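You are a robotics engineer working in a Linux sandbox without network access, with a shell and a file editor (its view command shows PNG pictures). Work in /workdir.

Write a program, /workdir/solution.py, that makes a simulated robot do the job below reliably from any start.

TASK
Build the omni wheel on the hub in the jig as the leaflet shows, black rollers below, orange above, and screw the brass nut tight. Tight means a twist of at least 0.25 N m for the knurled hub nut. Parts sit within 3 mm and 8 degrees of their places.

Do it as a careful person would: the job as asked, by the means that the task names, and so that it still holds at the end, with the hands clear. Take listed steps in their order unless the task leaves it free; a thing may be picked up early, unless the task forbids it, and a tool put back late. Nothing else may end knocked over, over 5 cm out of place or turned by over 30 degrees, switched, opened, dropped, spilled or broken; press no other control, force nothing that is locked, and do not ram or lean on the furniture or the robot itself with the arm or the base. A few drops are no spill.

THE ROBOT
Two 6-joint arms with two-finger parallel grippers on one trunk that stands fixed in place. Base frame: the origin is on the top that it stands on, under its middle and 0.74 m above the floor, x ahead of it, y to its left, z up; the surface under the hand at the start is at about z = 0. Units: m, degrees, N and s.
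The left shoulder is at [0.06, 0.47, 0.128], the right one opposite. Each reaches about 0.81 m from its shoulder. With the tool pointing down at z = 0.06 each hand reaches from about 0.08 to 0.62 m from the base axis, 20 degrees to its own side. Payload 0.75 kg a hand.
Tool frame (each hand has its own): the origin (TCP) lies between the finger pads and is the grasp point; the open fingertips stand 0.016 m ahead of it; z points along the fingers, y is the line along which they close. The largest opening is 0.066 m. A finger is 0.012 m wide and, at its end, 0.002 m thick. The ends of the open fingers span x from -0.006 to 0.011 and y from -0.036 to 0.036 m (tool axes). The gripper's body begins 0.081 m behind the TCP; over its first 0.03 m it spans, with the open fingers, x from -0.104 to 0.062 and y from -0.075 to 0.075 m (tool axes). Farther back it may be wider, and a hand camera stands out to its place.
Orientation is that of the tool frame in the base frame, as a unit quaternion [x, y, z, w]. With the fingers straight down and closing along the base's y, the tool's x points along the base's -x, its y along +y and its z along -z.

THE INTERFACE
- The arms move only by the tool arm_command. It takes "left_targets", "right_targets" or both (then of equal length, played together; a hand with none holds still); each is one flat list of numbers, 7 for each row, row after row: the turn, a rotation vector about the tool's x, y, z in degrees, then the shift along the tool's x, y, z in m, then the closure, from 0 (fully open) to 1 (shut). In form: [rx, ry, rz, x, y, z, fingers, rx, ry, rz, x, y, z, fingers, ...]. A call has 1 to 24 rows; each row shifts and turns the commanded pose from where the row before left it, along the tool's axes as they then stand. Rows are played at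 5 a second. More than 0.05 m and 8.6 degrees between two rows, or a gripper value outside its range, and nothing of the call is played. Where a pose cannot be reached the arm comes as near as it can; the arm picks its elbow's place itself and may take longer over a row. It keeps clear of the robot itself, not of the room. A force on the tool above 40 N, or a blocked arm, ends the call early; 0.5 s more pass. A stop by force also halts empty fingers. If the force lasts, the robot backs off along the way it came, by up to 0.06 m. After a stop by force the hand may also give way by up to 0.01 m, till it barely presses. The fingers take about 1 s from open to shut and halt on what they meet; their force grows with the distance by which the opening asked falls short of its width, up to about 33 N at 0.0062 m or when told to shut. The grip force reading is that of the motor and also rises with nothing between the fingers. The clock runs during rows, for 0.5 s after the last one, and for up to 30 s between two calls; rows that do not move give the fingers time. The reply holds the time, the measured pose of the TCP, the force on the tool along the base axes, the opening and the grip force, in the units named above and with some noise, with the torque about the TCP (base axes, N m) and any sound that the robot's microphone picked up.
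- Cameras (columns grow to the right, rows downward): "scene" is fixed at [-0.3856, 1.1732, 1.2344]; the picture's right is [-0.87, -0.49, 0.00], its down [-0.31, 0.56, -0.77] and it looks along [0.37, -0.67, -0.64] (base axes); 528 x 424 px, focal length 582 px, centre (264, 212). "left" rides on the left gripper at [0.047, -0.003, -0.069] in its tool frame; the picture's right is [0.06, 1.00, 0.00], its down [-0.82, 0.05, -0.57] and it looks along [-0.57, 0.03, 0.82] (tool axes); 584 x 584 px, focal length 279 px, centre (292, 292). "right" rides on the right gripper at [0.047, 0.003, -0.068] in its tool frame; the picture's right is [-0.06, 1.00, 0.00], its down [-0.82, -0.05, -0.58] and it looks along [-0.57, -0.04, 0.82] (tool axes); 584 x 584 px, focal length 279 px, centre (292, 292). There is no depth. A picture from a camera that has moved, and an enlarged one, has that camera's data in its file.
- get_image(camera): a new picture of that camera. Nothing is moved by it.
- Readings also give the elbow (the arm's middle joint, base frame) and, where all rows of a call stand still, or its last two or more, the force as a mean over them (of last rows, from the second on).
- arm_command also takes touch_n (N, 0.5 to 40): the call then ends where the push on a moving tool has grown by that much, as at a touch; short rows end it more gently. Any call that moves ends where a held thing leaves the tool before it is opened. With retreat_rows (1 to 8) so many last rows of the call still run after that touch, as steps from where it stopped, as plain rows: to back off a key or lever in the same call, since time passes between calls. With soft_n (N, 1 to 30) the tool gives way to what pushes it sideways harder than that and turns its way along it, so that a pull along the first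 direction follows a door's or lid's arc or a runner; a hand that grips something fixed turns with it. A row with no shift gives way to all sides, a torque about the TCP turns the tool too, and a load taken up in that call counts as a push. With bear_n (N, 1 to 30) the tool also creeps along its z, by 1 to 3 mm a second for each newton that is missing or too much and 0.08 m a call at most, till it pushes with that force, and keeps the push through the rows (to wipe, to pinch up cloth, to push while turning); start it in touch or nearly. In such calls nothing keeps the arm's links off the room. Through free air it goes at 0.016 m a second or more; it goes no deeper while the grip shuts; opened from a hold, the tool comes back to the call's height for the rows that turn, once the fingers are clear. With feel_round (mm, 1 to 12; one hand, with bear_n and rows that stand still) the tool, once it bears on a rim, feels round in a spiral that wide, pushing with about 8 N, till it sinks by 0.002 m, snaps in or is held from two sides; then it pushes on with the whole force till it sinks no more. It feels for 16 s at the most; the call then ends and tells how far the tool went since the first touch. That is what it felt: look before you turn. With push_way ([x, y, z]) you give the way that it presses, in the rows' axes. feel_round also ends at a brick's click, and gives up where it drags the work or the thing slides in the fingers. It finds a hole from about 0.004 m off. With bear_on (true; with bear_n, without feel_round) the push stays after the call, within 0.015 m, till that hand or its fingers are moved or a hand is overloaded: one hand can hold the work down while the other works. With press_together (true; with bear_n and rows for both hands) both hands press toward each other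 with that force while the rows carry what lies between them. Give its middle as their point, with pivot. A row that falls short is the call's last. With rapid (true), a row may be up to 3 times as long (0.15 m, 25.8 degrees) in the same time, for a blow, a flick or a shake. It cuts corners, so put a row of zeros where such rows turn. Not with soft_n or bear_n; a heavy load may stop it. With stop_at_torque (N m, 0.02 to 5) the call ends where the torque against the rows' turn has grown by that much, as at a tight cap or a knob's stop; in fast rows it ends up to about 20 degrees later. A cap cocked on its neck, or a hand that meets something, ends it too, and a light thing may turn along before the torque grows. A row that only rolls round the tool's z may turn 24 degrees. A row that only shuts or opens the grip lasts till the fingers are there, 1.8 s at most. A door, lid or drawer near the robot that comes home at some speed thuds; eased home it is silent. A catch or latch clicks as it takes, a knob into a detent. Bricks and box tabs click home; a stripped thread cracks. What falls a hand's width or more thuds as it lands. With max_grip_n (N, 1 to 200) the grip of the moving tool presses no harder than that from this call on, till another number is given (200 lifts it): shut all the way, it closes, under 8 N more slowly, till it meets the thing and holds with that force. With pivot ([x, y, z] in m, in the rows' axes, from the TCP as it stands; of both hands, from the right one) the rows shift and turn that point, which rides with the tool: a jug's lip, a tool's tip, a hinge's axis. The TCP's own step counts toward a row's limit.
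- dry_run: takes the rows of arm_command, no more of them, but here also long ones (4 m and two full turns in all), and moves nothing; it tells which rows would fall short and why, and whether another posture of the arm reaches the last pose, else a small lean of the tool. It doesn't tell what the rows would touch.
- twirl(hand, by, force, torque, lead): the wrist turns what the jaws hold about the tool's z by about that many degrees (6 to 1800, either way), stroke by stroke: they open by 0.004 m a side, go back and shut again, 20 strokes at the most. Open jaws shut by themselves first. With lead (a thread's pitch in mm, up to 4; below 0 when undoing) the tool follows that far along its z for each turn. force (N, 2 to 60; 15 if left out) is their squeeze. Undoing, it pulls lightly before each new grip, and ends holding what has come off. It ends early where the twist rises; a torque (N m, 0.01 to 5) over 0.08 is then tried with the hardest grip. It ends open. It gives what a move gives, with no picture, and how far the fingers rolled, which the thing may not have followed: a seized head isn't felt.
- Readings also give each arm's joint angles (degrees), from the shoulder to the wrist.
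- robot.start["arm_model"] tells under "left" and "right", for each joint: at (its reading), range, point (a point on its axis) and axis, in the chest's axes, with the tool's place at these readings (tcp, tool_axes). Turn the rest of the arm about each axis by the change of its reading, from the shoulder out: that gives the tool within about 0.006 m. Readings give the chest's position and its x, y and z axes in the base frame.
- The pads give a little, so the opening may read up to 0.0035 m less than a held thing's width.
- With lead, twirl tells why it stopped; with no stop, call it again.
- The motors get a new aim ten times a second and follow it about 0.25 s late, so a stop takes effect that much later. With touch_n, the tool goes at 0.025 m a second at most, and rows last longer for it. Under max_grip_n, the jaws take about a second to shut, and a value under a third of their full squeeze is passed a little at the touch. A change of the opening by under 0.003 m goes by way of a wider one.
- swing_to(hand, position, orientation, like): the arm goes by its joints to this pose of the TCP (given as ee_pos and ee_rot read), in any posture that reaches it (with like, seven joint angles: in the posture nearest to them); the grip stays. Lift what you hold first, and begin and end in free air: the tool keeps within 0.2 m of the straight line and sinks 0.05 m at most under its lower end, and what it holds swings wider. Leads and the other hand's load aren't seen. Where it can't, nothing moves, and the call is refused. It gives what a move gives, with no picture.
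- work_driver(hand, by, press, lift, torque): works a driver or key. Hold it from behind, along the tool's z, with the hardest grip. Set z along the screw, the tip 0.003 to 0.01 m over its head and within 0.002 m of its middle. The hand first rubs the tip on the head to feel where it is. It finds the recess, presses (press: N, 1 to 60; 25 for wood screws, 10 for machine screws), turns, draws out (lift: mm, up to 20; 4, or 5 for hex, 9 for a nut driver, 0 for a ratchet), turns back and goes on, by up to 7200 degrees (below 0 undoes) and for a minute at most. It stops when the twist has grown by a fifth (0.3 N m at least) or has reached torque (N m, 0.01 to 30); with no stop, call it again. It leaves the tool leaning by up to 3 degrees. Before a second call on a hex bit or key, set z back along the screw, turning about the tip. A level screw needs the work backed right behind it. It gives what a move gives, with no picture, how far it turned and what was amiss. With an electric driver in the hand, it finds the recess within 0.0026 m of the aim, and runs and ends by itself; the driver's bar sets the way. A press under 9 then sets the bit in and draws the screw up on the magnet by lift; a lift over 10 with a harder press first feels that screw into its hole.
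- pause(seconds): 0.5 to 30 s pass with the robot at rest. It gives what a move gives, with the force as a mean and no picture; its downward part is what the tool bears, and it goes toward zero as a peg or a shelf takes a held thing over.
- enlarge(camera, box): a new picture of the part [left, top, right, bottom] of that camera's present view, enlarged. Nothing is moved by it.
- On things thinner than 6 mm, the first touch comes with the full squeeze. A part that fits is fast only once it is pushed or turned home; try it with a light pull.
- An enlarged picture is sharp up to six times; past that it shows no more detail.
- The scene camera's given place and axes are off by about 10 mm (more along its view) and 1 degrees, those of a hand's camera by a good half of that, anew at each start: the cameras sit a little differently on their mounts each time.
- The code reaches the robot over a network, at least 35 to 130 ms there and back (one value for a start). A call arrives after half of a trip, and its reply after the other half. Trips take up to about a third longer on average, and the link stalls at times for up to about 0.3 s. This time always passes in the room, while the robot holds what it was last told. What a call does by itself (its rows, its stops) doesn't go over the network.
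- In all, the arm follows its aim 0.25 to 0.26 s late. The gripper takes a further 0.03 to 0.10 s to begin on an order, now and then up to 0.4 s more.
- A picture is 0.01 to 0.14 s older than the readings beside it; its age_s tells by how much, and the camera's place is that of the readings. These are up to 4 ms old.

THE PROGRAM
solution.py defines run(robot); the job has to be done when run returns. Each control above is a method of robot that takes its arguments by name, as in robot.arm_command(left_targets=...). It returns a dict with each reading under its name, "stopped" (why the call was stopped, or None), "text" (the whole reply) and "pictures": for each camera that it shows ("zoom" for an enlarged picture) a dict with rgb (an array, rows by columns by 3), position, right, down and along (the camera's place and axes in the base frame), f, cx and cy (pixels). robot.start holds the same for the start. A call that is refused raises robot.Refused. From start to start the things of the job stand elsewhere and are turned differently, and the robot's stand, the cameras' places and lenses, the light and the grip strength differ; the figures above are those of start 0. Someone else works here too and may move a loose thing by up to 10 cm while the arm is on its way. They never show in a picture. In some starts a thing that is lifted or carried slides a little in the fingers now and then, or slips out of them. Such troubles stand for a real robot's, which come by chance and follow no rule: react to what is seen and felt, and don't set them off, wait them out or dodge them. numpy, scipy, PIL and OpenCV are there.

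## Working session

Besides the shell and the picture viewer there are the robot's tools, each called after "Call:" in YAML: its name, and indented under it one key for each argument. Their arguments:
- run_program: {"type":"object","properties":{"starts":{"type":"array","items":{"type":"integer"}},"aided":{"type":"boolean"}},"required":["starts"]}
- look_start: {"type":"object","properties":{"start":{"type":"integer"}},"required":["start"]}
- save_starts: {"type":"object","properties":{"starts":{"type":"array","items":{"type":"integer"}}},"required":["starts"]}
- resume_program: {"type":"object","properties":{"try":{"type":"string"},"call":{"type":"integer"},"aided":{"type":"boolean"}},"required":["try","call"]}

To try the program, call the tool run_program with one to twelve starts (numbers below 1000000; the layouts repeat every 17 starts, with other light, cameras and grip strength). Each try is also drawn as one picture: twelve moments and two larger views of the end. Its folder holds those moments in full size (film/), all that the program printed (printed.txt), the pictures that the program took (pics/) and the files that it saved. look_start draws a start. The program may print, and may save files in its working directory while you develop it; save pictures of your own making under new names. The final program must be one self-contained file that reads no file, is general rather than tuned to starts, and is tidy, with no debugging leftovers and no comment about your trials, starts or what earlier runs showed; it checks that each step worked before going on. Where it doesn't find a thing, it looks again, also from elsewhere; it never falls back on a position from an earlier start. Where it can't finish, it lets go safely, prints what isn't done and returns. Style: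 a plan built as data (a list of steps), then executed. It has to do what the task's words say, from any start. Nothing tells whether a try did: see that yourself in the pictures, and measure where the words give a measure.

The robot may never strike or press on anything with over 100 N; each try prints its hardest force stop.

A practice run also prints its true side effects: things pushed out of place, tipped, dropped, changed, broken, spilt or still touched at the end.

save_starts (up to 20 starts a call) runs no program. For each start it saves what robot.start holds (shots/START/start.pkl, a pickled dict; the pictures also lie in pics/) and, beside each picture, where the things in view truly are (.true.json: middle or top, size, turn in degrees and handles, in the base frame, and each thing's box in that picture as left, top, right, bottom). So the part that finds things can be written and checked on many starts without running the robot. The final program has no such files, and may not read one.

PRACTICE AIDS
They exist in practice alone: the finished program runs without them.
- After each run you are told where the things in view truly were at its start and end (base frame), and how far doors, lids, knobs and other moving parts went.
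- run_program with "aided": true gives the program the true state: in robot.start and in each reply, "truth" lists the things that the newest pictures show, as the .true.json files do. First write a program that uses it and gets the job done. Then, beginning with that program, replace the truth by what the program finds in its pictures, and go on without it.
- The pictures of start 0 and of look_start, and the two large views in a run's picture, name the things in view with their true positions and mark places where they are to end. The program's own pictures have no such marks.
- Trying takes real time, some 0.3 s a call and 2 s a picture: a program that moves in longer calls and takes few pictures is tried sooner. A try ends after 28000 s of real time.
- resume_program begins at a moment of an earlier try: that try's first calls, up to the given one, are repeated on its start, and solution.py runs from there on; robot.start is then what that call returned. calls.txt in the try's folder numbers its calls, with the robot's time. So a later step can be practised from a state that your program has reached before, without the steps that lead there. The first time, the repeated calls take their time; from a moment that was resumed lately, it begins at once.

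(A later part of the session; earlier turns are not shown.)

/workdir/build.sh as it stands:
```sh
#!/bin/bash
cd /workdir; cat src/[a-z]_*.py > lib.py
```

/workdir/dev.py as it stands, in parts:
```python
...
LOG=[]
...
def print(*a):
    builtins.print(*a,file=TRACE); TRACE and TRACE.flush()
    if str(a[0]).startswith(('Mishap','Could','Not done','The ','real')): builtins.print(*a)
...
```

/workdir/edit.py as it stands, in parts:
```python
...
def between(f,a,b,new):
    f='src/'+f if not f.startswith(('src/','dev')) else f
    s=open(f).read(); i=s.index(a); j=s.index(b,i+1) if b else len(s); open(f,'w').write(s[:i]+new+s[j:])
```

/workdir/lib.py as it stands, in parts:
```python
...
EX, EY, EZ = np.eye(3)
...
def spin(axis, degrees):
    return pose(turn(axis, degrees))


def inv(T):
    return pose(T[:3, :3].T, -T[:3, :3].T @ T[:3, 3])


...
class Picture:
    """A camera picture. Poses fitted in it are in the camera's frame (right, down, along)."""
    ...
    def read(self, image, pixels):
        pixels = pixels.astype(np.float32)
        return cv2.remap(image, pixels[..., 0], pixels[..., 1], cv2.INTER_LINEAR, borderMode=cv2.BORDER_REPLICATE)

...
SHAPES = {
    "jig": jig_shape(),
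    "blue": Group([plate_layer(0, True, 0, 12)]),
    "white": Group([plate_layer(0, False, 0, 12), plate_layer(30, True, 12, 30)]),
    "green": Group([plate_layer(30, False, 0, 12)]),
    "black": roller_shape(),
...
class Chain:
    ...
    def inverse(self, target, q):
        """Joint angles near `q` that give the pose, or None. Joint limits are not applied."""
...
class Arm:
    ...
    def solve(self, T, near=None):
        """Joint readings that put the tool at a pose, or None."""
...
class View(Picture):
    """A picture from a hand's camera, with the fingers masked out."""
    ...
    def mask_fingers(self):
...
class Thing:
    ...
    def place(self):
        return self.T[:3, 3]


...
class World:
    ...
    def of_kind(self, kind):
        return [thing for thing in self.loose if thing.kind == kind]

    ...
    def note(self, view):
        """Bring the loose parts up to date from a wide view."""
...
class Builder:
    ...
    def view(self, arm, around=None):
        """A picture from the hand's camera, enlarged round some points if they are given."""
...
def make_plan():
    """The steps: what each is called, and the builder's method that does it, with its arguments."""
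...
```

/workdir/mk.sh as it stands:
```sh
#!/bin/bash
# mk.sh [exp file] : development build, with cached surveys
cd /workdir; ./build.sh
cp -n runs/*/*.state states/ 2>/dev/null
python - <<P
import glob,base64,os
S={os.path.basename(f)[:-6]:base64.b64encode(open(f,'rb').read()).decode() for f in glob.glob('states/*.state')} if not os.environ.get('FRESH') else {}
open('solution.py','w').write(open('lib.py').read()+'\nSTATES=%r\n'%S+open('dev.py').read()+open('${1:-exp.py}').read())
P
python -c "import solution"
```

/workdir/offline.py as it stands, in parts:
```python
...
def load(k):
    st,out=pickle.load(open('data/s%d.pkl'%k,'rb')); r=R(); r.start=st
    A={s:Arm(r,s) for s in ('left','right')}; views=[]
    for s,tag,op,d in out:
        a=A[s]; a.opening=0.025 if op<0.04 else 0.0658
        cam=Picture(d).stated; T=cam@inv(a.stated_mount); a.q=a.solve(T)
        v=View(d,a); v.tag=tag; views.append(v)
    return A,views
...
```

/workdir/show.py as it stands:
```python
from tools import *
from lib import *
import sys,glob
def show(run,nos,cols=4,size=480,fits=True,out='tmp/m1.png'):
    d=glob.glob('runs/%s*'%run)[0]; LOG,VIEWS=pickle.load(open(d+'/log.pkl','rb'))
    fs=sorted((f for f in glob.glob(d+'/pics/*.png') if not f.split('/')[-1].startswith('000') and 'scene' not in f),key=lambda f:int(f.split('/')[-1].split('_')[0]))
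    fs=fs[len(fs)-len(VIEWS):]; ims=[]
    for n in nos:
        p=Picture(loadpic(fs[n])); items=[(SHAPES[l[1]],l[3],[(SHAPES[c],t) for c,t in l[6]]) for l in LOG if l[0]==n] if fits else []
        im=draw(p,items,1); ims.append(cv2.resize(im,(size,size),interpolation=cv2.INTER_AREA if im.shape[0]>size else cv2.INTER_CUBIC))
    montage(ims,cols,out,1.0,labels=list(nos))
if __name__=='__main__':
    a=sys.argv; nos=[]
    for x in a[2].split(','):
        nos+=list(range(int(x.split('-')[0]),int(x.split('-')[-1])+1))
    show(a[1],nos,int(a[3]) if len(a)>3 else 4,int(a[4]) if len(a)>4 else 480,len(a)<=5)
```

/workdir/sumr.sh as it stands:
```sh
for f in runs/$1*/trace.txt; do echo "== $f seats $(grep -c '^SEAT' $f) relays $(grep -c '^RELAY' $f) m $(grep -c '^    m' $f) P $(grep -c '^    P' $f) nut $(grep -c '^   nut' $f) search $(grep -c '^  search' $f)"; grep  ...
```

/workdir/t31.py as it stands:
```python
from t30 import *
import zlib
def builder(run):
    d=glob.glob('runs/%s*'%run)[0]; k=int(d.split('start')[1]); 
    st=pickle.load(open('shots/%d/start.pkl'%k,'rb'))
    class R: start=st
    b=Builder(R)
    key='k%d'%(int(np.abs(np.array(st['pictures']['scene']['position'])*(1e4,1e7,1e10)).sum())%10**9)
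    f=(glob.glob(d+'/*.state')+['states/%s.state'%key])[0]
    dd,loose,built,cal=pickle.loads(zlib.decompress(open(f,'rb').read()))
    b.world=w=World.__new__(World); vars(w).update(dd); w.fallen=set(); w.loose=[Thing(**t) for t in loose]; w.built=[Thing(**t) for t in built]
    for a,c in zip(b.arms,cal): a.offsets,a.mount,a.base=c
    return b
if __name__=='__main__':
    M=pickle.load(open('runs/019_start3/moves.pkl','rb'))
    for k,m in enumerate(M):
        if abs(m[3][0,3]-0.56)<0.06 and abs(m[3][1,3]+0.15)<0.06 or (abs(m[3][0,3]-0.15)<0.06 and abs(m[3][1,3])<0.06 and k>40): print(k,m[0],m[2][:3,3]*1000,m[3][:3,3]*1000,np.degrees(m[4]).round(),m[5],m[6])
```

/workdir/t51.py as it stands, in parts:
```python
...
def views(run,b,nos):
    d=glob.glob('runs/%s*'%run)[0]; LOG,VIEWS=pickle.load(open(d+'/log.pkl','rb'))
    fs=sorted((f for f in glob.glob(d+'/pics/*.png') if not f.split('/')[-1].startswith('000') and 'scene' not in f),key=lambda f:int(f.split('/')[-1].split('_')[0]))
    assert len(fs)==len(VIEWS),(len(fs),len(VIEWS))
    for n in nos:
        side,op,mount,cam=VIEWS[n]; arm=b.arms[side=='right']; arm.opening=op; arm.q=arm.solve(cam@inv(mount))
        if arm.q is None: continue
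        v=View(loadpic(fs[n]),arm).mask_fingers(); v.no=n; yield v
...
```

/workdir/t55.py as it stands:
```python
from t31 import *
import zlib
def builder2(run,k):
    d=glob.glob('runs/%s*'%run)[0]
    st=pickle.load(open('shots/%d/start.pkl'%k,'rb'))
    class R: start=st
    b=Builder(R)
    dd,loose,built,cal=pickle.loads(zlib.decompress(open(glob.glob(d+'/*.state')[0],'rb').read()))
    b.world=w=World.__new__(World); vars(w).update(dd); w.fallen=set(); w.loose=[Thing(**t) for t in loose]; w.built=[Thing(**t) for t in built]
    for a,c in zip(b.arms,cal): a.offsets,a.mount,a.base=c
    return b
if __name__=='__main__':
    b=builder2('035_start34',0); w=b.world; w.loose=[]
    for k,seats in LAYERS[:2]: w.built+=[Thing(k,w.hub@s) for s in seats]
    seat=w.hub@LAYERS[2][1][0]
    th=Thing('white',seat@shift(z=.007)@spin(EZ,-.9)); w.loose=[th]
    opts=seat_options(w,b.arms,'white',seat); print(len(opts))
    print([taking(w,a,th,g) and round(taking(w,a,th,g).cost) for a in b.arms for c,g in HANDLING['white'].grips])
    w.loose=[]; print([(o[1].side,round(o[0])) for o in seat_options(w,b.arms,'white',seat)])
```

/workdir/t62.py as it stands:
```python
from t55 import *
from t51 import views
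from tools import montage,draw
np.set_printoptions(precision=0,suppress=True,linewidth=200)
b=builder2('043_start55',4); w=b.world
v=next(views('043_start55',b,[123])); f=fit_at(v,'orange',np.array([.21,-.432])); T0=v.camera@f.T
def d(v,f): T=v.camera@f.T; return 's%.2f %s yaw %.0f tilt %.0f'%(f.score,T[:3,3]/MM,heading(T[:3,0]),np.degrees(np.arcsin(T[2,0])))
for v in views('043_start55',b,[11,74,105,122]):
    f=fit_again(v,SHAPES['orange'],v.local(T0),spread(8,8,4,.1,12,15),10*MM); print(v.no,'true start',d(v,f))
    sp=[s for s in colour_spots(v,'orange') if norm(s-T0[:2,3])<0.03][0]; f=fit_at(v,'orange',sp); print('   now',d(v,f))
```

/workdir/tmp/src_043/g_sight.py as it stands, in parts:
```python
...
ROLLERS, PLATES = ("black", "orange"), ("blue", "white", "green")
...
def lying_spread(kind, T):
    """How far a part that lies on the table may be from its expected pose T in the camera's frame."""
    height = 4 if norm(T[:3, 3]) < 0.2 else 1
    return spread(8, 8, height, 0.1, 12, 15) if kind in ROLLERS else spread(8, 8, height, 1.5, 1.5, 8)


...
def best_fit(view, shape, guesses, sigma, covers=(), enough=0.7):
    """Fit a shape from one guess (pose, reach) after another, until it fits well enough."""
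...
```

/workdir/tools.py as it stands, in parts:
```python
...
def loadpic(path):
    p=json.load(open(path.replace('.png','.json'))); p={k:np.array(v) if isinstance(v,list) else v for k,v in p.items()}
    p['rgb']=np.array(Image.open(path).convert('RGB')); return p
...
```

```bash
cd /workdir; export OMP_NUM_THREADS=1 OPENBLAS_NUM_THREADS=1; cat > t63.py <<'E'
from t55 import *
from t51 import views
import time,lib
np.set_printoptions(precision=0,suppress=True,linewidth=200)
for run in ['043_start55','037_start38','043_start57','038_start44','039_start49','039_start51']:
    b=builder2(run,int(run.split('start')[1])%17); w=b.world; w.loose=[]
    vs=list(views(run,b,range(4,24))); t=time.time(); sc=[]
    for v in vs: w.note(v)
    R=[t for t in w.loose if t.kind in ROLLERS]
    print(run,'%.0fs'%(time.time()-t),len(w.of_kind('black')),len(w.of_kind('orange')),' '.join('%.2f'%t.score+('(%.0f)'%abs(np.degrees(np.arcsin(t.T[2,0]))) if abs(t.T[2,0])>0.15 else '') for t in sorted(R,key=lambda t:t.place[1])))
E
python t63.py; python - <<'E'
from edit import *
between('src/g_sight.py','''    turns = [(0, 0), (0, 15), (0, -15), (20, 0), (-20, 0)]''','''

def in_view(''','''    turns = [np.eye(4)]
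    if kind in ROLLERS:
        tilted = np.degrees(np.arcsin((view.camera @ T)[2, 0]))
        turns += [spin(EZ, 15), spin(EZ, -15), *(spin(EY, tilted - tilt) for tilt in (18, -18, 35, -35))]
    return best_fit(view, SHAPES[kind], [(T @ turned, reach) for turned in turns], lying_spread(kind, T), covers)
''')
E
./build.sh; python t62.py; python t63.py
```

```text
043_start55 32s 7 5 0.83 0.92 0.81 0.83(18) 0.73 0.90 0.79 0.75 0.79 0.79(17) 0.87(26) 0.89
037_start38 34s 7 6 0.80 0.93 0.79 0.81(16) 0.69 0.73 0.84 0.79 0.77 0.79 0.80(16) 0.87(26) 0.87
043_start57 88s 8 10 0.90 0.85 0.72 0.78 0.68(14) 0.80 0.79 0.77 0.72 0.80 0.84 0.79 0.73 0.81 0.79 0.69 0.74(22) 0.77
038_start44 27s 6 6 0.84 0.83 0.84(9) 0.75 0.81 0.85 0.82(11) 0.90 0.79 0.78 0.84(23) 0.77
039_start49 91s 7 8 0.84 0.87 0.87 0.77 0.65(16) 0.62(10) 0.73 0.58(24) 0.68(23) 0.78 0.69 0.79 0.80 0.79 0.67
039_start51 87s 9 6 0.88 0.82 0.71 0.85 0.79(24) 0.76 0.71 0.86 0.68(28) 0.72 0.86 0.83 0.68(17) 0.78(17) 0.69(20)
11 true start s0.90 [ 208. -444.   18.] yaw 93 tilt 34
   now s0.87 [ 208. -444.   14.] yaw 92 tilt 33
74 true start s0.87 [ 211. -439.   21.] yaw 94 tilt 34
   now s0.38 [ 213. -435.   20.] yaw 69 tilt 8
105 true start s0.89 [ 212. -437.   20.] yaw 94 tilt 34
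   now s0.77 [ 212. -435.   14.] yaw 94 tilt 33
122 true start s0.88 [ 211. -437.   20.] yaw 95 tilt 35
   now s0.80 [ 211. -436.   14.] yaw 95 tilt 33
Still running in the background as job /tmp/bash_jobs.1000/5c76c980b659 (pid 5023).
```

```bash
cd /workdir; kill -- -$(cat /tmp/bash_jobs.1000/5c76c980b659/pid); export OMP_NUM_THREADS=1 OPENBLAS_NUM_THREADS=1; cat > t63.py <<'E'
from t55 import *
import time,lib
np.set_printoptions(precision=0,suppress=True,linewidth=200)
def views(run,b,nos):
    d=glob.glob('runs/%s*'%run)[0]; LOG,VIEWS=pickle.load(open(d+'/log.pkl','rb'))
    fs=sorted((f for f in glob.glob(d+'/pics/*.png') if not f.split('/')[-1].startswith('000') and 'scene' not in f),key=lambda f:int(f.split('/')[-1].split('_')[0]))
    for n in nos:
        side,op,mount,cam=VIEWS[n]; arm=b.arms[side=='right']; arm.opening=op; pic=loadpic(fs[n])
        arm.q=arm.chain.inverse(Picture(pic).stated@inv(arm.stated_mount),arm.solve(cam@inv(mount)))
        v=View(pic,arm).mask_fingers(); v.no=n; yield v
if __name__=='__main__':
  for run in sys.argv[1:]:
    b=builder2(run,int(run.split('start')[1])%17); w=b.world; was=[len(w.of_kind(k)) for k in ROLLERS]; w.loose=[]
    vs=list(views(run,b,range(4,24))); t=time.time(); sc=[]
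    for v in vs: w.note(v)
    R=[t for t in w.loose if t.kind in ROLLERS]
    print(run,'%.0fs'%(time.time()-t),was,len(w.of_kind('black')),len(w.of_kind('orange')),' '.join('%.2f'%t.score+('(%.0f)'%abs(np.degrees(np.arcsin(t.T[2,0]))) if abs(t.T[2,0])>0.15 else '') for t in sorted(R,key=lambda t:t.place[1])),flush=True)
E
timeout 280 python t63.py 043_start55 043_start57 039_start49 > tmp/a.txt & timeout 280 python t63.py 037_start38 039_start51 038_start44 > tmp/b.txt; wait; cat tmp/a.txt tmp/b.txt; grep -h '^survey' runs/04[03]*/trace.txt runs/03[789]*/trace.txt | cut -c1-70
```

```text
043_start55 25s [6, 6] 6 6 0.84 0.90 0.84(33) 0.79 0.83(18) 0.75 0.90 0.73(15) 0.77 0.80(14) 0.87(29) 0.86
043_start57 27s [6, 6] 6 6 0.91 0.85 0.80 0.80 0.85 0.81 0.68 0.76 0.87 0.80 0.74 0.78
039_start49 20s [6, 6] 6 6 0.83 0.84 0.85 0.84 0.74 0.85 0.79(17) 0.81 0.73 0.75 0.77 0.81
037_start38 21s [6, 5] 6 6 0.81 0.93 0.83(33) 0.79 0.83(16) 0.74 0.84 0.74 0.76 0.80(15) 0.71(29) 0.84
039_start51 77s [6, 6] 6 6 0.90 0.84 0.85 0.84(20) 0.85 0.84 0.75 0.72(24) 0.87 0.74 0.78(18) 0.68(25)
038_start44 26s [6, 6] 6 6 0.83 0.79 0.88 0.74 0.81 0.84 0.86(12) 0.84 0.76 0.72 0.82(26) 0.79
survey 183s [273.3  36.4   0. ] [1, 1, 1, 6, 6, 1] [ 0.  -1.1 -0.2] [-
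survey 184s [327. -61.   0.] [1, 1, 1, 6, 6, 1] [ 0.  -0.2  0. ] [-0. 
survey 187s [327.4  89.2   0. ] [1, 1, 1, 6, 6, 1] [ 0.1 -0.4 -0.4] [-
survey 168s [329.   37.8   0. ] [1, 1, 1, 6, 6, 1] [ 0.  -0.3  0.1] [-
survey 191s [328.2  -9.3   0. ] [1, 1, 1, 6, 6, 1] [ 0.  -0.6 -0.5] [-
survey 192s [328.3  -9.5   0. ] [1, 1, 1, 6, 6, 1] [-0.1 -0.8 -0.5] [ 
survey 168s [280.1 -10.7   0. ] [1, 1, 1, 6, 6, 1] [ 0.  -1.4  0.1] [-
survey 190s [324.3 -14.7   0. ] [1, 1, 1, 6, 6, 1] [ 0.  -7.1  0.2] [-
survey 172s [323.4 -11.4   0. ] [1, 1, 1, 6, 6, 1] [-0.1 -0.9 -0.6] [ 
survey 163s [328.5 -10.7   0. ] [1, 1, 1, 6, 5, 1] [ 0.  -0.  -0.4] [-
survey 167s [329.2  -9.1   0. ] [1, 1, 1, 6, 6, 1] [-0.1 -0.6 -0.4] [ 
survey 171s [325.2  -5.3   0. ] [1, 1, 1, 6, 6, 1] [ 0.  -0.6 -0.3] [-
survey 172s [325.4  -6.7   0. ] [1, 1, 1, 6, 6, 1] [ 0.  -0.8 -0.3] [-
survey 179s [319.9  91.2   0. ] [1, 1, 1, 6, 6, 1] [-0.  -0.6  0. ] [0
survey 179s [326.1  83.6   0. ] [1, 1, 1, 6, 6, 1] [ 0.  -0.6  0.2] [-
survey 179s [324.8  -8.5   0. ] [1, 1, 1, 6, 6, 1] [ 0.1 -1.3  1. ] [-
survey 179s [329.5  92.    0. ] [1, 1, 1, 6, 6, 1] [-0.1 -0.9 -0.1] [ 
survey 200s [327.9  89.    0. ] [1, 1, 1, 6, 6, 1] [-0.   0.1  0. ] [ 
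survey 198s [328.3  -9.4   0. ] [1, 1, 1, 6, 6, 1] [-0.1 -0.9  0.1] [0
survey 229s [330.9  42.6   0. ] [1, 1, 1, 6, 6, 1] [-0.   0.2 -0.2] [ 
```

```bash
cd /workdir; export OMP_NUM_THREADS=1 OPENBLAS_NUM_THREADS=1; grep -B5 -A5 'NOT-IN' runs/043_start58/trace.txt | cut -c1-150; python show.py 043_start58 84,85,89,90,93 5 380
```

```text
    P v80 (0.9 -0.2 0.4) 0.2deg s0.75/0.86 Fz6 [-1.3  0.  -1.5  0.  -1.9 -0.2]
   judge v81 orange [ 0.6  0.2  0.8 -0.2 -5.7 -0.1] 0.63 0.73 0.89 OK
SEAT orange right cost 13 from [141.1   3.5  12.8] lean 12/0 v82 call 261 t700
    m v83 (-6.6 1.7 24.2) 2.8deg s0.82/0.71 Fz3 [-0.4  0.1 -2.4  0.  -0.3 -0.3]
    P v84 (0.5 0.5 0.7) 1.1deg s0.78/0.81 Fz-3 [-0.4  0.  -2.4 -0.  -0.2 -0.3]
   judge v85 orange [ -0.5   0.5   1.6  -0.2 -10.    0.3] 0.63 0.73 0.80 NOT-IN
SEAT orange right cost -38 from [342.7 -10.7  75.5] lean 10/0 v86 call 278 t745
    m v88 (-2.6 1.8 33.6) 1.4deg s0.85/0.76 Fz3 [ 0.9  0.1  1.7  0.  -0.2  0.1]
    P v89 (0.1 0.1 0.9) 1.0deg s0.77/0.84 Fz-1 [ 0.9  0.   1.7  0.  -0.3  0.2]
   judge v90 orange [ -0.4   0.2   1.2  -0.2 -10.9   0.5] 0.66 0.71 0.83 NOT-IN
SEAT orange right cost -38 from [343.  -10.6  75.1] lean 11/0 v91 call 299 t804
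    m v92 (-5.0 1.9 32.8) 1.1deg s0.84/0.74 Fz3 [-1.2  0.1 -1.1 -0.  -0.2 -0. ]
    P v93 (-0.3 0.2 0.7) 1.1deg s0.75/0.86 Fz-0 [-1.3  0.  -1.1  0.  -0.1  0.1]
   judge v94 orange [-0.4  0.3  1.2 -0.   0.1  0.2] 0.84 0.85 0.84 OK
RELAY orange right cost 51 from [  46.1 -338.3   13. ] lean 31/32 v95 call 315 t854
```

View /workdir/tmp/m1.png

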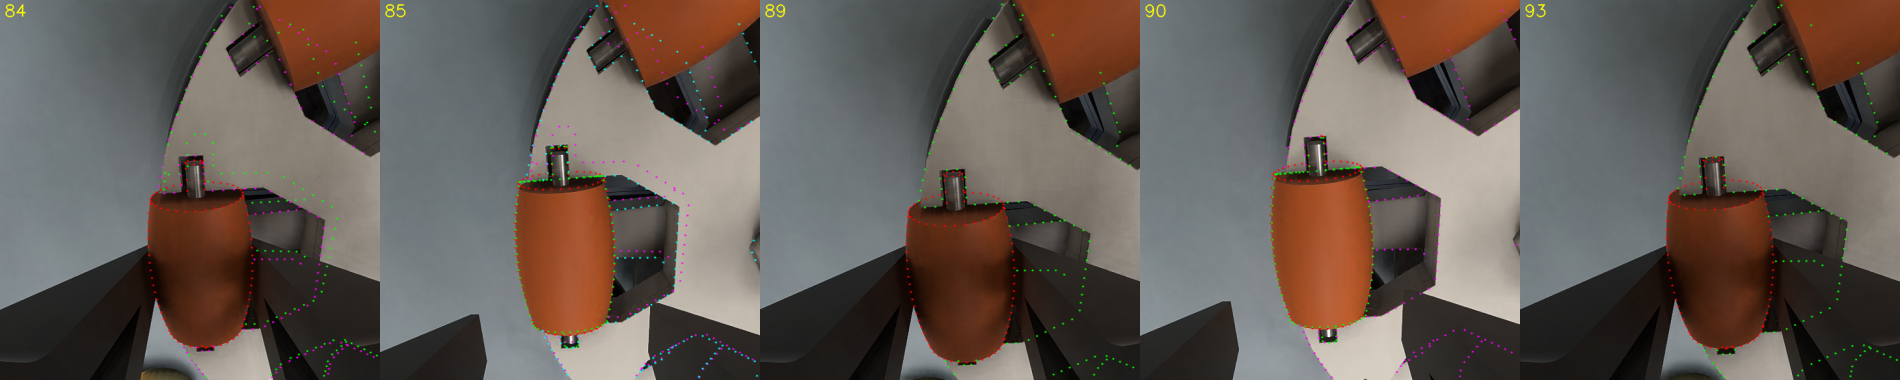

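```bash
cd /workdir; FRESH=1 ./mk.sh; cp -r src tmp/src_044
```

```text
(no output)
```

Call:
run_program:
  starts: [60,61,62,72]

```text
start 60: the program ran to its end; ended at 853 s after 421 calls; force stops 0; side effects: none; picture: runs/044_start60/film.png
truly, at the start (base frame, m): slotted plate middle [0.378, 0.176, 0.006], turned 154.0 degrees; middle plate middle [0.191, -0.187, 0.015], turned 43.0 degrees; cover plate middle [0.484, -0.181, 0.006], turned -82.0 degrees; wheel roller middle [0.147, 0.247, 0.013], turned -126.0 degrees; wheel roller middle [0.186, 0.488, 0.013], turned 33.0 degrees; wheel roller middle [0.449, 0.411, 0.013], turned 58.0 degrees; wheel roller middle [0.21, 0.029, 0.013], turned -125.0 degrees; wheel roller middle [0.13, 0.137, 0.013], turned -1.0 degrees; wheel roller middle [0.259, 0.48, 0.013], turned 80.0 degrees; wheel roller middle [0.382, -0.525, 0.013], turned 96.0 degrees; wheel roller middle [0.394, -0.345, 0.021], turned -80.0 degrees; wheel roller middle [0.328, -0.358, 0.021], turned -80.0 degrees; wheel roller middle [0.323, -0.477, 0.013], turned 20.0 degrees; wheel roller middle [0.461, -0.366, 0.013], turned 133.0 degrees; wheel roller middle [0.219, -0.48, 0.013], turned 36.0 degrees; knurled hub nut middle [0.391, 0.481, 0.007], turned 101.0 degrees
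truly, at the end (base frame, m): slotted plate middle [0.33, -0.01, 0.041], turned 27.0 degrees; middle plate middle [0.33, -0.01, 0.062], turned -32.0 degrees; cover plate middle [0.33, -0.01, 0.083], turned -92.0 degrees; wheel roller middle [0.333, 0.052, 0.044], turned -3.0 degrees; wheel roller middle [0.386, 0.019, 0.044], turned -63.0 degrees; wheel roller middle [0.274, -0.038, 0.044], turned -63.0 degrees; wheel roller middle [0.278, 0.024, 0.044], turned -123.0 degrees; wheel roller middle [0.383, -0.045, 0.044], turned 57.0 degrees; wheel roller middle [0.327, -0.073, 0.044], turned 177.0 degrees; wheel roller middle [0.393, -0.012, 0.074], turned 88.0 degrees; wheel roller middle [0.36, -0.065, 0.074], turned -152.0 degrees; wheel roller middle [0.297, -0.063, 0.074], turned 148.0 degrees; wheel roller middle [0.301, 0.045, 0.074], turned -152.0 degrees; wheel roller middle [0.267, -0.008, 0.074], turned -92.0 degrees; wheel roller middle [0.363, 0.043, 0.074], turned -32.0 degrees; knurled hub nut middle [0.33, -0.01, 0.096], turned -180.0 degrees
Mishap: the green part is not where it was
The nut is down and took a twist of 0.54 N m.
The wheel is built and the nut is tight.
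real 1181 s

start 61: the program ran to its end; ended at 904 s after 426 calls; force stops 0; side effects: none; picture: runs/044_start61/film.png
truly, at the start (base frame, m): slotted plate middle [0.188, 0.254, 0.006], turned 105.0 degrees; middle plate middle [0.158, 0.05, 0.015], turned -30.0 degrees; cover plate middle [0.494, -0.099, 0.006], turned -172.0 degrees; wheel roller middle [0.416, 0.428, 0.017], turned -16.0 degrees; wheel roller middle [0.344, 0.327, 0.013], turned 149.0 degrees; wheel roller middle [0.253, 0.616, 0.013], turned -76.0 degrees; wheel roller middle [0.467, 0.284, 0.013], turned 110.0 degrees; wheel roller middle [0.469, 0.361, 0.013], turned -25.0 degrees; wheel roller middle [0.377, 0.151, 0.014], turned 25.0 degrees; wheel roller middle [0.092, -0.198, 0.013], turned -30.0 degrees; wheel roller middle [0.355, -0.398, 0.013], turned 101.0 degrees; wheel roller middle [0.51, -0.23, 0.013], turned 133.0 degrees; wheel roller middle [0.195, -0.163, 0.013], turned -35.0 degrees; wheel roller middle [0.447, -0.308, 0.013], turned -101.0 degrees; wheel roller middle [0.123, -0.31, 0.013], turned -101.0 degrees; knurled hub nut middle [0.422, 0.215, 0.007], turned -101.0 degrees
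truly, at the end (base frame, m): slotted plate middle [0.33, 0.09, 0.041], turned 88.0 degrees; middle plate middle [0.33, 0.09, 0.062], turned 27.0 degrees; cover plate middle [0.33, 0.09, 0.083], turned 148.0 degrees; wheel roller middle [0.383, 0.057, 0.044], turned -122.0 degrees; wheel roller middle [0.277, 0.123, 0.044], turned 58.0 degrees; wheel roller middle [0.274, 0.061, 0.044], turned 118.0 degrees; wheel roller middle [0.327, 0.027, 0.044], turned -2.0 degrees; wheel roller middle [0.385, 0.119, 0.044], turned 118.0 degrees; wheel roller middle [0.333, 0.152, 0.044], turned 178.0 degrees; wheel roller middle [0.296, 0.038, 0.074], turned -33.0 degrees; wheel roller middle [0.359, 0.034, 0.074], turned 27.0 degrees; wheel roller middle [0.365, 0.143, 0.074], turned -33.0 degrees; wheel roller middle [0.302, 0.146, 0.074], turned 26.0 degrees; wheel roller middle [0.267, 0.093, 0.074], turned -93.0 degrees; wheel roller middle [0.393, 0.087, 0.074], turned 87.0 degrees; knurled hub nut middle [0.33, 0.09, 0.096], turned 19.0 degrees
The nut is down and took a twist of 0.52 N m.
The wheel is built and the nut is tight.
real 1333 s

start 62: the program ran to its end; ended at 917 s after 443 calls; force stops 0; side effects: none; picture: runs/044_start62/film.png
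truly, at the start (base frame, m): slotted plate middle [0.366, 0.235, 0.006], turned -88.0 degrees; middle plate middle [0.271, -0.098, 0.015], turned 179.0 degrees; cover plate middle [0.563, -0.188, 0.006], turned 178.0 degrees; wheel roller middle [0.517, 0.537, 0.013], turned 156.0 degrees; wheel roller middle [0.295, 0.295, 0.013], turned -180.0 degrees; wheel roller middle [0.433, 0.589, 0.013], turned -130.0 degrees; wheel roller middle [0.203, 0.047, 0.013], turned -17.0 degrees; wheel roller middle [0.424, 0.383, 0.021], turned 122.0 degrees; wheel roller middle [0.355, -0.386, 0.013], turned 86.0 degrees; wheel roller middle [0.416, -0.035, 0.013], turned -18.0 degrees; wheel roller middle [0.108, -0.011, 0.013], turned 160.0 degrees; wheel roller middle [0.185, -0.38, 0.013], turned 121.0 degrees; wheel roller middle [0.494, -0.053, 0.013], turned -34.0 degrees; knurled hub nut middle [0.423, 0.064, 0.007], turned 4.0 degrees; hex hub middle [0.33, 0.09, 0.057], turned -90.0 degrees; roller board middle [0.326, 0.421, 0.006], turned -83.0 degrees
truly, at the end (base frame, m): slotted plate middle [0.33, 0.09, 0.041], turned 149.0 degrees; middle plate middle [0.33, 0.09, 0.062], turned 29.0 degrees; cover plate middle [0.33, 0.09, 0.083], turned -92.0 degrees; wheel roller middle [0.384, 0.058, 0.044], turned -122.0 degrees; wheel roller middle [0.331, 0.153, 0.044], turned 179.0 degrees; wheel roller middle [0.276, 0.122, 0.044], turned 59.0 degrees; wheel roller middle [0.328, 0.028, 0.044], turned 179.0 degrees; wheel roller middle [0.385, 0.12, 0.044], turned 118.0 degrees; wheel roller middle [0.275, 0.061, 0.044], turned -61.0 degrees; wheel roller middle [0.36, 0.035, 0.074], turned -151.0 degrees; wheel roller middle [0.297, 0.036, 0.074], turned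 149.0 degrees; wheel roller middle [0.267, 0.092, 0.074], turned -92.0 degrees; wheel roller middle [0.301, 0.145, 0.074], turned -151.0 degrees; wheel roller middle [0.362, 0.144, 0.074], turned -30.0 degrees; wheel roller middle [0.393, 0.089, 0.074], turned 89.0 degrees; knurled hub nut middle [0.33, 0.09, 0.096], turned 175.0 degrees
Mishap: the black part is not where it was
The nut is down and took a twist of 0.52 N m.
The wheel is built and the nut is tight.
real 1244 s

start 72: the program ran to its end; ended at 998 s after 479 calls; force stops 0; side effects: none; picture: runs/044_start72/film.png
truly, at the start (base frame, m): slotted plate middle [0.275, 0.175, 0.006], turned -78.0 degrees; middle plate middle [0.13, -0.136, 0.015], turned -79.0 degrees; cover plate middle [0.369, -0.187, 0.006], turned -55.0 degrees; wheel roller middle [0.202, 0.043, 0.013], turned -80.0 degrees; wheel roller middle [0.482, 0.261, 0.013], turned 162.0 degrees; wheel roller middle [0.28, 0.302, 0.021], turned 72.0 degrees; wheel roller middle [0.263, 0.493, 0.013], turned -101.0 degrees; wheel roller middle [0.393, 0.42, 0.018], turned -100.0 degrees; wheel roller middle [0.545, 0.338, 0.013], turned 120.0 degrees; wheel roller middle [0.568, -0.251, 0.013], turned 118.0 degrees; wheel roller middle [0.209, -0.441, 0.018], turned -86.0 degrees; wheel roller middle [0.515, -0.457, 0.013], turned -117.0 degrees; wheel roller middle [0.125, -0.326, 0.016], turned 4.0 degrees; wheel roller middle [0.207, -0.371, 0.021], turned 16.0 degrees; wheel roller middle [0.29, -0.517, 0.013], turned -19.0 degrees; knurled hub nut middle [0.429, 0.138, 0.007], turned -121.0 degrees
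truly, at the end (base frame, m): slotted plate middle [0.33, -0.01, 0.041], turned 87.0 degrees; middle plate middle [0.33, -0.01, 0.062], turned 28.0 degrees; cover plate middle [0.33, -0.01, 0.083], turned 87.0 degrees; wheel roller middle [0.334, 0.052, 0.044], turned -3.0 degrees; wheel roller middle [0.383, -0.045, 0.044], turned 58.0 degrees; wheel roller middle [0.275, -0.039, 0.044], turned 117.0 degrees; wheel roller middle [0.277, 0.024, 0.044], turned 57.0 degrees; wheel roller middle [0.328, -0.073, 0.044], turned 177.0 degrees; wheel roller middle [0.386, 0.019, 0.044], turned 117.0 degrees; wheel roller middle [0.359, -0.066, 0.074], turned -153.0 degrees; wheel roller middle [0.393, -0.013, 0.074], turned 87.0 degrees; wheel roller middle [0.268, -0.007, 0.074], turned -92.0 degrees; wheel roller middle [0.364, 0.043, 0.074], turned 147.0 degrees; wheel roller middle [0.296, -0.063, 0.074], turned 147.0 degrees; wheel roller middle [0.302, 0.046, 0.074], turned 28.0 degrees; knurled hub nut middle [0.33, -0.01, 0.096], turned 8.0 degrees
Mishap: the black part is not where it was
The nut is down and took a twist of 0.55 N m.
The wheel is built and the nut is tight.
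real 1484 s
```

```bash
cd /workdir; bash sumr.sh 044; grep '^SEAT\|^RELAY\|Mishap\|search' runs/044_start72/trace.txt | cut -c1-120 | sed -n 3,22p
```

```text
== runs/044_start60/trace.txt seats 17 relays 1 m 26 P 16 nut 7 search 0
Mishap: the green part is not where it was
== runs/044_start61/trace.txt seats 16 relays 2 m 27 P 22 nut 6 search 0
== runs/044_start62/trace.txt seats 17 relays 2 m 28 P 20 nut 6 search 0
Mishap: the black part is not where it was
== runs/044_start72/trace.txt seats 17 relays 0 m 26 P 17 nut 11 search 0
Mishap: the black part is not where it was
SEAT black left cost 4 from [258.7 494.9  11.9] lean 6/0 v36 call 96 t385
SEAT black left cost 3 from [275.8 303.9  17.5] lean 2/0 v41 call 111 t414
SEAT black left cost 13 from [389.8 420.9  13.9] lean 21/10 v45 call 125 t445
Mishap: the black part is not where it was
SEAT black left cost 11 from [391.  421.2  14.7] lean 21/10 v47 call 133 t465
SEAT black left cost 13 from [477.4 262.6  12.6] lean 11/16 v51 call 149 t502
SEAT black left cost 22 from [540.5 339.8  12.3] lean 9/25 v55 call 164 t538
SEAT white right cost 3 from [ 129.7 -135.     0.4] lean 8/8 v60 call 184 t589
SEAT orange right cost 5 from [ 295.3 -512.5   12.2] lean 10/8 v66 call 205 t643
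SEAT orange right cost 2 from [ 519.9 -451.2   12.3] lean 0/0 v70 call 221 t697
SEAT orange right cost 5 from [ 209.7 -367.3   20.2] lean 1/0 v74 call 237 t741
SEAT orange right cost 6 from [ 570.5 -238.6   12.7] lean 2/0 v80 call 254 t791
SEAT orange right cost 17 from [ 212.1 -438.3   18.9] lean 29/8 v84 call 272 t837
SEAT orange right cost 28 from [ 127.7 -323.6   13.1] lean 22/12 v88 call 285 t874
SEAT green right cost 4 from [ 369.9 -182.6    0.8] lean 8/8 v96 call 313 t1014
SEAT nut left cost 3 from [426.2 137.9  -0.1] lean 0/0 v102 call 332 t1081
```

```bash
cd /workdir; grep -A90 '^SEAT nut' runs/044_start72/trace.txt | cut -c1-100 | awk '/roll 1.5/{printf "%s ",$6; next}{print}' | cut -c1-200
```

```text
SEAT nut left cost 3 from [426.2 137.9  -0.1] lean 0/0 v102 call 332 t1081
    m v103 (-2.3 2.8 38.2) 1.4deg s0.81/0.86 Fz-2 [-0.4 -0.1  0.9 -0.2  1.   0. ]
    m v104 (0.3 -1.1 22.5) 0.6deg s0.79/0.84 Fz3 [-0.6 -0.   1.3 -0.2  0.5 -0. ]
     roll 300 q6 -151 T 0.06 [-4.3, 7.0, -2.0] 0.04
   judge v105 nut [ 0.1 -0.1  7.9  0.1 -0.1  1.4] 0.75 0.75 0.87 OK
   nut v106 h7.2 s0.78/0.90
     roll 300 q6 -151 T 0.06 [2.1, -3.8, -0.2] 0.0402
   nut v107 h5.2 s0.76/0.89
     roll 300 q6 -151 T 0.06 [-5.6, 9.1, -0.3] 0.0402
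   nut v108 h3.1 s0.77/0.90
     roll 300 q6 -151 T 0.06 [10.9, -21.0, 7.6] 0.0405
   nut v109 h0.9 s0.78/0.89
  HEARD call 392 [('stopped in row 6 (left hand)', 'the torque grew by the amount asked; the command
     roll 300 q6 114 T -0.09 [4.5, -7.7, 3.2] 0.0403
   nut v110 h0.6 s0.75/0.90
0.04 0.04 0.04 0.07 0.11 0.06 0.11 0.05 0.06 0.07 0.07    nut v111 h0.8 s0.75/0.90
  HEARD call 417 [('stopped in row 17 (left hand)', 'the torque grew by the amount asked; the comman
     roll 300 q6 37 T -0.07 [3.1, -7.8, 3.6] 0.0414
   nut v112 h-0.1 s0.76/0.90
0.05 0.09 0.11 0.07 0.05 0.08 0.07 0.11 0.08 0.10 0.09    nut v113 h-0.3 s0.76/0.90
  HEARD call 442 [('stopped in row 13 (left hand)', 'the torque grew by the amount asked; the comman
     roll 300 q6 74 T -0.09 [3.1, -5.2, 2.0] 0.0409
   nut v114 h-0.6 s0.76/0.91
0.02 0.03 0.21 0.29 0.23 0.16 0.12 0.11 0.25 0.32 0.39    nut v115 h-0.7 s0.76/0.90
0.11 0.08 0.18 0.38 0.46 0.55    nut v116 h-0.7 s0.77/0.90
The nut is down and took a twist of 0.55 N m.
The wheel is built and the nut is tight.
real 1484 s
```

```bash
cd /workdir; ./build.sh; awk 'length>120{print FILENAME": "FNR}' lib.py; python - <<'E'
import ast,re,collections
s=open('lib.py').read(); t=ast.parse(s)
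defs=set()
for n in ast.walk(t):
    if isinstance(n,(ast.FunctionDef,ast.ClassDef)): defs.add(n.name)
    if isinstance(n,ast.Name) and isinstance(n.ctx,ast.Store): defs.add(n.id)
    if isinstance(n,ast.Attribute) and isinstance(n.ctx,ast.Store): defs.add(n.attr)
    if isinstance(n,ast.alias): defs.add((n.asname or n.name).split('.')[0])
used=collections.Counter()
for n in ast.walk(t):
    if isinstance(n,ast.Name) and isinstance(n.ctx,ast.Load): used[n.id]+=1
    if isinstance(n,ast.Attribute) and isinstance(n.ctx,ast.Load): used[n.attr]+=1
print('unused:',sorted(d for d in defs if not used[d]))
for f in ast.walk(t):
    if isinstance(f,ast.FunctionDef):
        loads={n.id for n in ast.walk(f) if isinstance(n,ast.Name) and isinstance(n.ctx,ast.Load)}
        u=[a.arg for a in f.args.args if a.arg not in loads and a.arg!='self']+[n.id for n in ast.walk(f) if isinstance(n,ast.Name) and isinstance(n.ctx,ast.Store) and n.id not in loads and n.id!='_']
        if u: print(f.name,u)
print(len(s.splitlines()),'lines'); print(re.findall(r'open\(|pickle|truth|time\.|os\.',s)); print([l.strip() for l in s.splitlines() if 'print(' in l])
E
grep -n '#' lib.py | grep -v '# ------' | cut -c1-150
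```

```text
unused: ['_']
edges ['eye']
hides ['eye']
2076 lines
[]
['print("Mishap:", trouble)', 'print("Mishap:", trouble)', 'print("The nut is down and took a twist of %.2f N m." % max(twists))', 'print("Mishap:", trouble)', 'print("Could not %s: %s." % (name, trouble))', 'print("Not done: %s." % "; ".join(step[0] for step in plan) if plan else "The wheel is built and the nut is tight.")']
524:# Degrees by which a joint's aim has to lead the joint while it turns forward (first row) or backward:
525:# a fixed part, and a part for each metre of lever that the hand's weight has about the joint.
528:# The elbow's angle under which an arm counts as stretched, and the shares of the way at the rows of a gentle swing.
982:# Heights and radii (mm) of the post between the arms, and of an arm's foot.
1177:# The robot keeps the fingers out of these balls (x, y, z, radius) at the right arm's foot, mirrored at the left's.
1510:# Views of the table, about each shoulder: radius, lean of the fingers, and headings (outward is positive).
1513:# Views of the hub: distance, lean and roll.
1515:# A roller's way into its pocket: shift toward its low end and height over its seat (mm), and tilt.
1517:# Heights of a part's underside on its way down the hub.
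1519:# The nut: degrees and descent of one stroke, and the twists (N m) at which it counts as snug and as tight.
1522:# Where to seek the wheel in a picture: a turn within the plates' play on the hub, and how far round (mm).
1524:# The share by which a roller's distance from the camera, judged by its size, may be off.
1526:# The least scores of a part that is seen in its seat. Brass looks dull from some sides.
1544:    # ---- looking
1638:    # ---- moving
1660:    # ---- taking and putting down
1752:    # ---- seating
1899:    # ---- the steps of the plan
2034:# The layers in the leaflet's order, each with its parts' seats in the jig's frame.
```

```bash
cd /workdir; cp lib.py solution.py; cp lib.py tmp/final_045.py; python -c "import solution; print(len(solution.make_plan()),'steps')"; md5sum solution.py
```

```text
25 steps
e7bd161602ec08f74b9eb329968a6ff7  solution.py
```

Call:
run_program:
  starts: [100,101,102,103]

```text
start 100: the program ran to its end; ended at 846 s after 405 calls; force stops 0; side effects: none; picture: runs/045_start100/film.png
truly, at the start (base frame, m): slotted plate middle [0.386, 0.139, 0.006], turned -12.0 degrees; middle plate middle [0.159, -0.045, 0.015], turned -89.0 degrees; cover plate middle [0.451, -0.229, 0.006], turned -88.0 degrees; wheel roller middle [0.195, 0.29, 0.021], turned 19.0 degrees; wheel roller middle [0.461, 0.414, 0.013], turned -75.0 degrees; wheel roller middle [0.483, 0.308, 0.013], turned 96.0 degrees; wheel roller middle [0.385, 0.477, 0.013], turned -122.0 degrees; wheel roller middle [0.395, 0.29, 0.015], turned -158.0 degrees; wheel roller middle [0.232, 0.446, 0.013], turned 155.0 degrees; wheel roller middle [0.092, -0.253, 0.021], turned -45.0 degrees; wheel roller middle [0.569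, -0.269, 0.013], turned -74.0 degrees; wheel roller middle [0.191, -0.185, 0.021], turned 90.0 degrees; wheel roller middle [0.358, -0.39, 0.013], turned 102.0 degrees; wheel roller middle [0.284, -0.45, 0.013], turned 98.0 degrees; wheel roller middle [0.475, -0.4, 0.013], turned 69.0 degrees; knurled hub nut middle [0.4, -0.026, 0.007], turned -108.0 degrees
truly, at the end (base frame, m): slotted plate middle [0.33, -0.01, 0.041], turned -151.0 degrees; middle plate middle [0.33, -0.01, 0.062], turned 149.0 degrees; cover plate middle [0.33, -0.01, 0.083], turned -91.0 degrees; wheel roller middle [0.384, -0.042, 0.044], turned -121.0 degrees; wheel roller middle [0.33, -0.072, 0.044], turned -1.0 degrees; wheel roller middle [0.276, -0.04, 0.044], turned 119.0 degrees; wheel roller middle [0.276, 0.022, 0.044], turned 59.0 degrees; wheel roller middle [0.332, 0.053, 0.044], turned 179.0 degrees; wheel roller middle [0.384, 0.022, 0.044], turned 119.0 degrees; wheel roller middle [0.362, 0.044, 0.074], turned -30.0 degrees; wheel roller middle [0.393, -0.01, 0.074], turned -91.0 degrees; wheel roller middle [0.268, -0.009, 0.074], turned 89.0 degrees; wheel roller middle [0.36, -0.065, 0.074], turned -151.0 degrees; wheel roller middle [0.298, -0.063, 0.074], turned 149.0 degrees; wheel roller middle [0.299, 0.045, 0.074], turned 29.0 degrees; knurled hub nut middle [0.33, -0.01, 0.096], turned 79.0 degrees
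Mishap: the nut part is not where it was
The nut is down and took a twist of 0.55 N m.
The wheel is built and the nut is tight.

start 101: the program ran to its end; ended at 828 s after 428 calls; force stops 0; side effects: none; picture: runs/045_start101/film.png
truly, at the start (base frame, m): slotted plate middle [0.31, 0.122, 0.006], turned -154.0 degrees; middle plate middle [0.183, -0.177, 0.015], turned 98.0 degrees; cover plate middle [0.426, -0.186, 0.006], turned 106.0 degrees; wheel roller middle [0.494, 0.359, 0.013], turned 175.0 degrees; wheel roller middle [0.455, 0.191, 0.013], turned 8.0 degrees; wheel roller middle [0.464, 0.439, 0.013], turned -172.0 degrees; wheel roller middle [0.095, 0.341, 0.013], turned 114.0 degrees; wheel roller middle [0.322, 0.469, 0.013], turned -82.0 degrees; wheel roller middle [0.34, 0.258, 0.013], turned -23.0 degrees; wheel roller middle [0.606, -0.263, 0.013], turned -164.0 degrees; wheel roller middle [0.539, -0.34, 0.013], turned 48.0 degrees; wheel roller middle [0.124, -0.311, 0.013], turned 35.0 degrees; wheel roller middle [0.27, -0.398, 0.021], turned -163.0 degrees; wheel roller middle [0.21, -0.466, 0.013], turned -179.0 degrees; wheel roller middle [0.429, -0.466, 0.013], turned -152.0 degrees; knurled hub nut middle [0.466, 0.253, 0.007], turned -102.0 degrees
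truly, at the end (base frame, m): slotted plate middle [0.33, -0.01, 0.041], turned -93.0 degrees; middle plate middle [0.33, -0.01, 0.062], turned 28.0 degrees; cover plate middle [0.33, -0.01, 0.083], turned 87.0 degrees; wheel roller middle [0.382, -0.045, 0.044], turned 57.0 degrees; wheel roller middle [0.327, -0.073, 0.044], turned -3.0 degrees; wheel roller middle [0.277, 0.023, 0.044], turned 57.0 degrees; wheel roller middle [0.385, 0.019, 0.044], turned -63.0 degrees; wheel roller middle [0.274, -0.038, 0.044], turned -63.0 degrees; wheel roller middle [0.334, 0.052, 0.044], turned -3.0 degrees; wheel roller middle [0.301, 0.046, 0.074], turned -152.0 degrees; wheel roller middle [0.359, -0.065, 0.074], turned 27.0 degrees; wheel roller middle [0.393, -0.013, 0.074], turned -92.0 degrees; wheel roller middle [0.267, -0.007, 0.074], turned -92.0 degrees; wheel roller middle [0.364, 0.043, 0.074], turned 147.0 degrees; wheel roller middle [0.296, -0.062, 0.074], turned 148.0 degrees; knurled hub nut middle [0.33, -0.01, 0.096], turned 49.0 degrees
The nut is down and took a twist of 0.45 N m.
The wheel is built and the nut is tight.

start 102: the program ran to its end; ended at 857 s after 424 calls; force stops 0; side effects: none; picture: runs/045_start102/film.png
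truly, at the start (base frame, m): slotted plate middle [0.216, 0.035, 0.006], turned 178.0 degrees; middle plate middle [0.145, -0.148, 0.015], turned -167.0 degrees; cover plate middle [0.503, -0.209, 0.006], turned 76.0 degrees; wheel roller middle [0.395, 0.22, 0.013], turned -65.0 degrees; wheel roller middle [0.278, 0.254, 0.013], turned -179.0 degrees; wheel roller middle [0.536, 0.38, 0.013], turned 121.0 degrees; wheel roller middle [0.451, 0.239, 0.013], turned -84.0 degrees; wheel roller middle [0.463, 0.391, 0.013], turned -61.0 degrees; wheel roller middle [0.424, 0.139, 0.013], turned -125.0 degrees; wheel roller middle [0.224, -0.432, 0.013], turned 86.0 degrees; wheel roller middle [0.458, -0.048, 0.013], turned -33.0 degrees; wheel roller middle [0.373, -0.13, 0.013], turned -138.0 degrees; wheel roller middle [0.198, -0.298, 0.016], turned 170.0 degrees; wheel roller middle [0.442, -0.356, 0.013], turned 62.0 degrees; wheel roller middle [0.102, -0.344, 0.013], turned -47.0 degrees; knurled hub nut middle [0.294, 0.186, 0.007], turned -85.0 degrees
truly, at the end (base frame, m): slotted plate middle [0.33, 0.04, 0.041], turned 148.0 degrees; middle plate middle [0.33, 0.04, 0.062], turned -33.0 degrees; cover plate middle [0.33, 0.04, 0.083], turned -31.0 degrees; wheel roller middle [0.332, 0.103, 0.044], turned -2.0 degrees; wheel roller middle [0.277, 0.074, 0.044], turned 58.0 degrees; wheel roller middle [0.385, 0.07, 0.044], turned -62.0 degrees; wheel roller middle [0.274, 0.011, 0.044], turned -62.0 degrees; wheel roller middle [0.383, 0.007, 0.044], turned -122.0 degrees; wheel roller middle [0.328, -0.023, 0.044], turned -2.0 degrees; wheel roller middle [0.359, -0.015, 0.074], turned 28.0 degrees; wheel roller middle [0.393, 0.038, 0.074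], turned -92.0 degrees; wheel roller middle [0.301, 0.096, 0.074], turned -153.0 degrees; wheel roller middle [0.296, -0.013, 0.074], turned 147.0 degrees; wheel roller middle [0.267, 0.043, 0.074], turned 87.0 degrees; wheel roller middle [0.364, 0.093, 0.074], turned -32.0 degrees; knurled hub nut middle [0.33, 0.04, 0.096], turned 44.0 degrees
Mishap: the black part is not where it was
The nut is down and took a twist of 0.51 N m.
The wheel is built and the nut is tight.

start 103: the program ran to its end; ended at 943 s after 437 calls; force stops 0; side effects: none; picture: runs/045_start103/film.png
truly, at the start (base frame, m): slotted plate middle [0.233, 0.203, 0.006], turned -47.0 degrees; middle plate middle [0.166, -0.135, 0.015], turned 172.0 degrees; cover plate middle [0.374, -0.11, 0.006], turned -75.0 degrees; wheel roller middle [0.419, 0.233, 0.013], turned -106.0 degrees; wheel roller middle [0.261, 0.43, 0.021], turned -11.0 degrees; wheel roller middle [0.431, 0.466, 0.013], turned -136.0 degrees; wheel roller middle [0.39, 0.084, 0.013], turned -19.0 degrees; wheel roller middle [0.122, 0.339, 0.013], turned 165.0 degrees; wheel roller middle [0.208, 0.523, 0.013], turned 14.0 degrees; wheel roller middle [0.127, 0.022, 0.013], turned 74.0 degrees; wheel roller middle [0.033, -0.204, 0.013], turned -51.0 degrees; wheel roller middle [0.203, 0.043, 0.013], turned 65.0 degrees; wheel roller middle [0.244, -0.469, 0.013], turned 95.0 degrees; wheel roller middle [0.411, -0.385, 0.013], turned -15.0 degrees; wheel roller middle [0.442, -0.263, 0.013], turned 179.0 degrees; knurled hub nut middle [0.426, 0.383, 0.007], turned -100.0 degrees
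truly, at the end (base frame, m): slotted plate middle [0.28, 0.04, 0.041], turned -91.0 degrees; middle plate middle [0.28, 0.04, 0.062], turned 90.0 degrees; cover plate middle [0.28, 0.04, 0.083], turned -91.0 degrees; wheel roller middle [0.226, 0.072, 0.044], turned -121.0 degrees; wheel roller middle [0.281, 0.102, 0.044], turned -1.0 degrees; wheel roller middle [0.334, 0.008, 0.044], turned 59.0 degrees; wheel roller middle [0.225, 0.01, 0.044], turned -61.0 degrees; wheel roller middle [0.335, 0.07, 0.044], turned 119.0 degrees; wheel roller middle [0.279, -0.023, 0.044], turned -1.0 degrees; wheel roller middle [0.25, 0.095, 0.074], turned 29.0 degrees; wheel roller middle [0.343, 0.04, 0.074], turned -91.0 degrees; wheel roller middle [0.217, 0.04, 0.074], turned 89.0 degrees; wheel roller middle [0.312, 0.095, 0.074], turned 150.0 degrees; wheel roller middle [0.248, -0.013, 0.074], turned 150.0 degrees; wheel roller middle [0.311, -0.014, 0.074], turned -151.0 degrees; knurled hub nut middle [0.28, 0.04, 0.096], turned -72.0 degrees
The nut is down and took a twist of 0.62 N m.
The wheel is built and the nut is tight.
```

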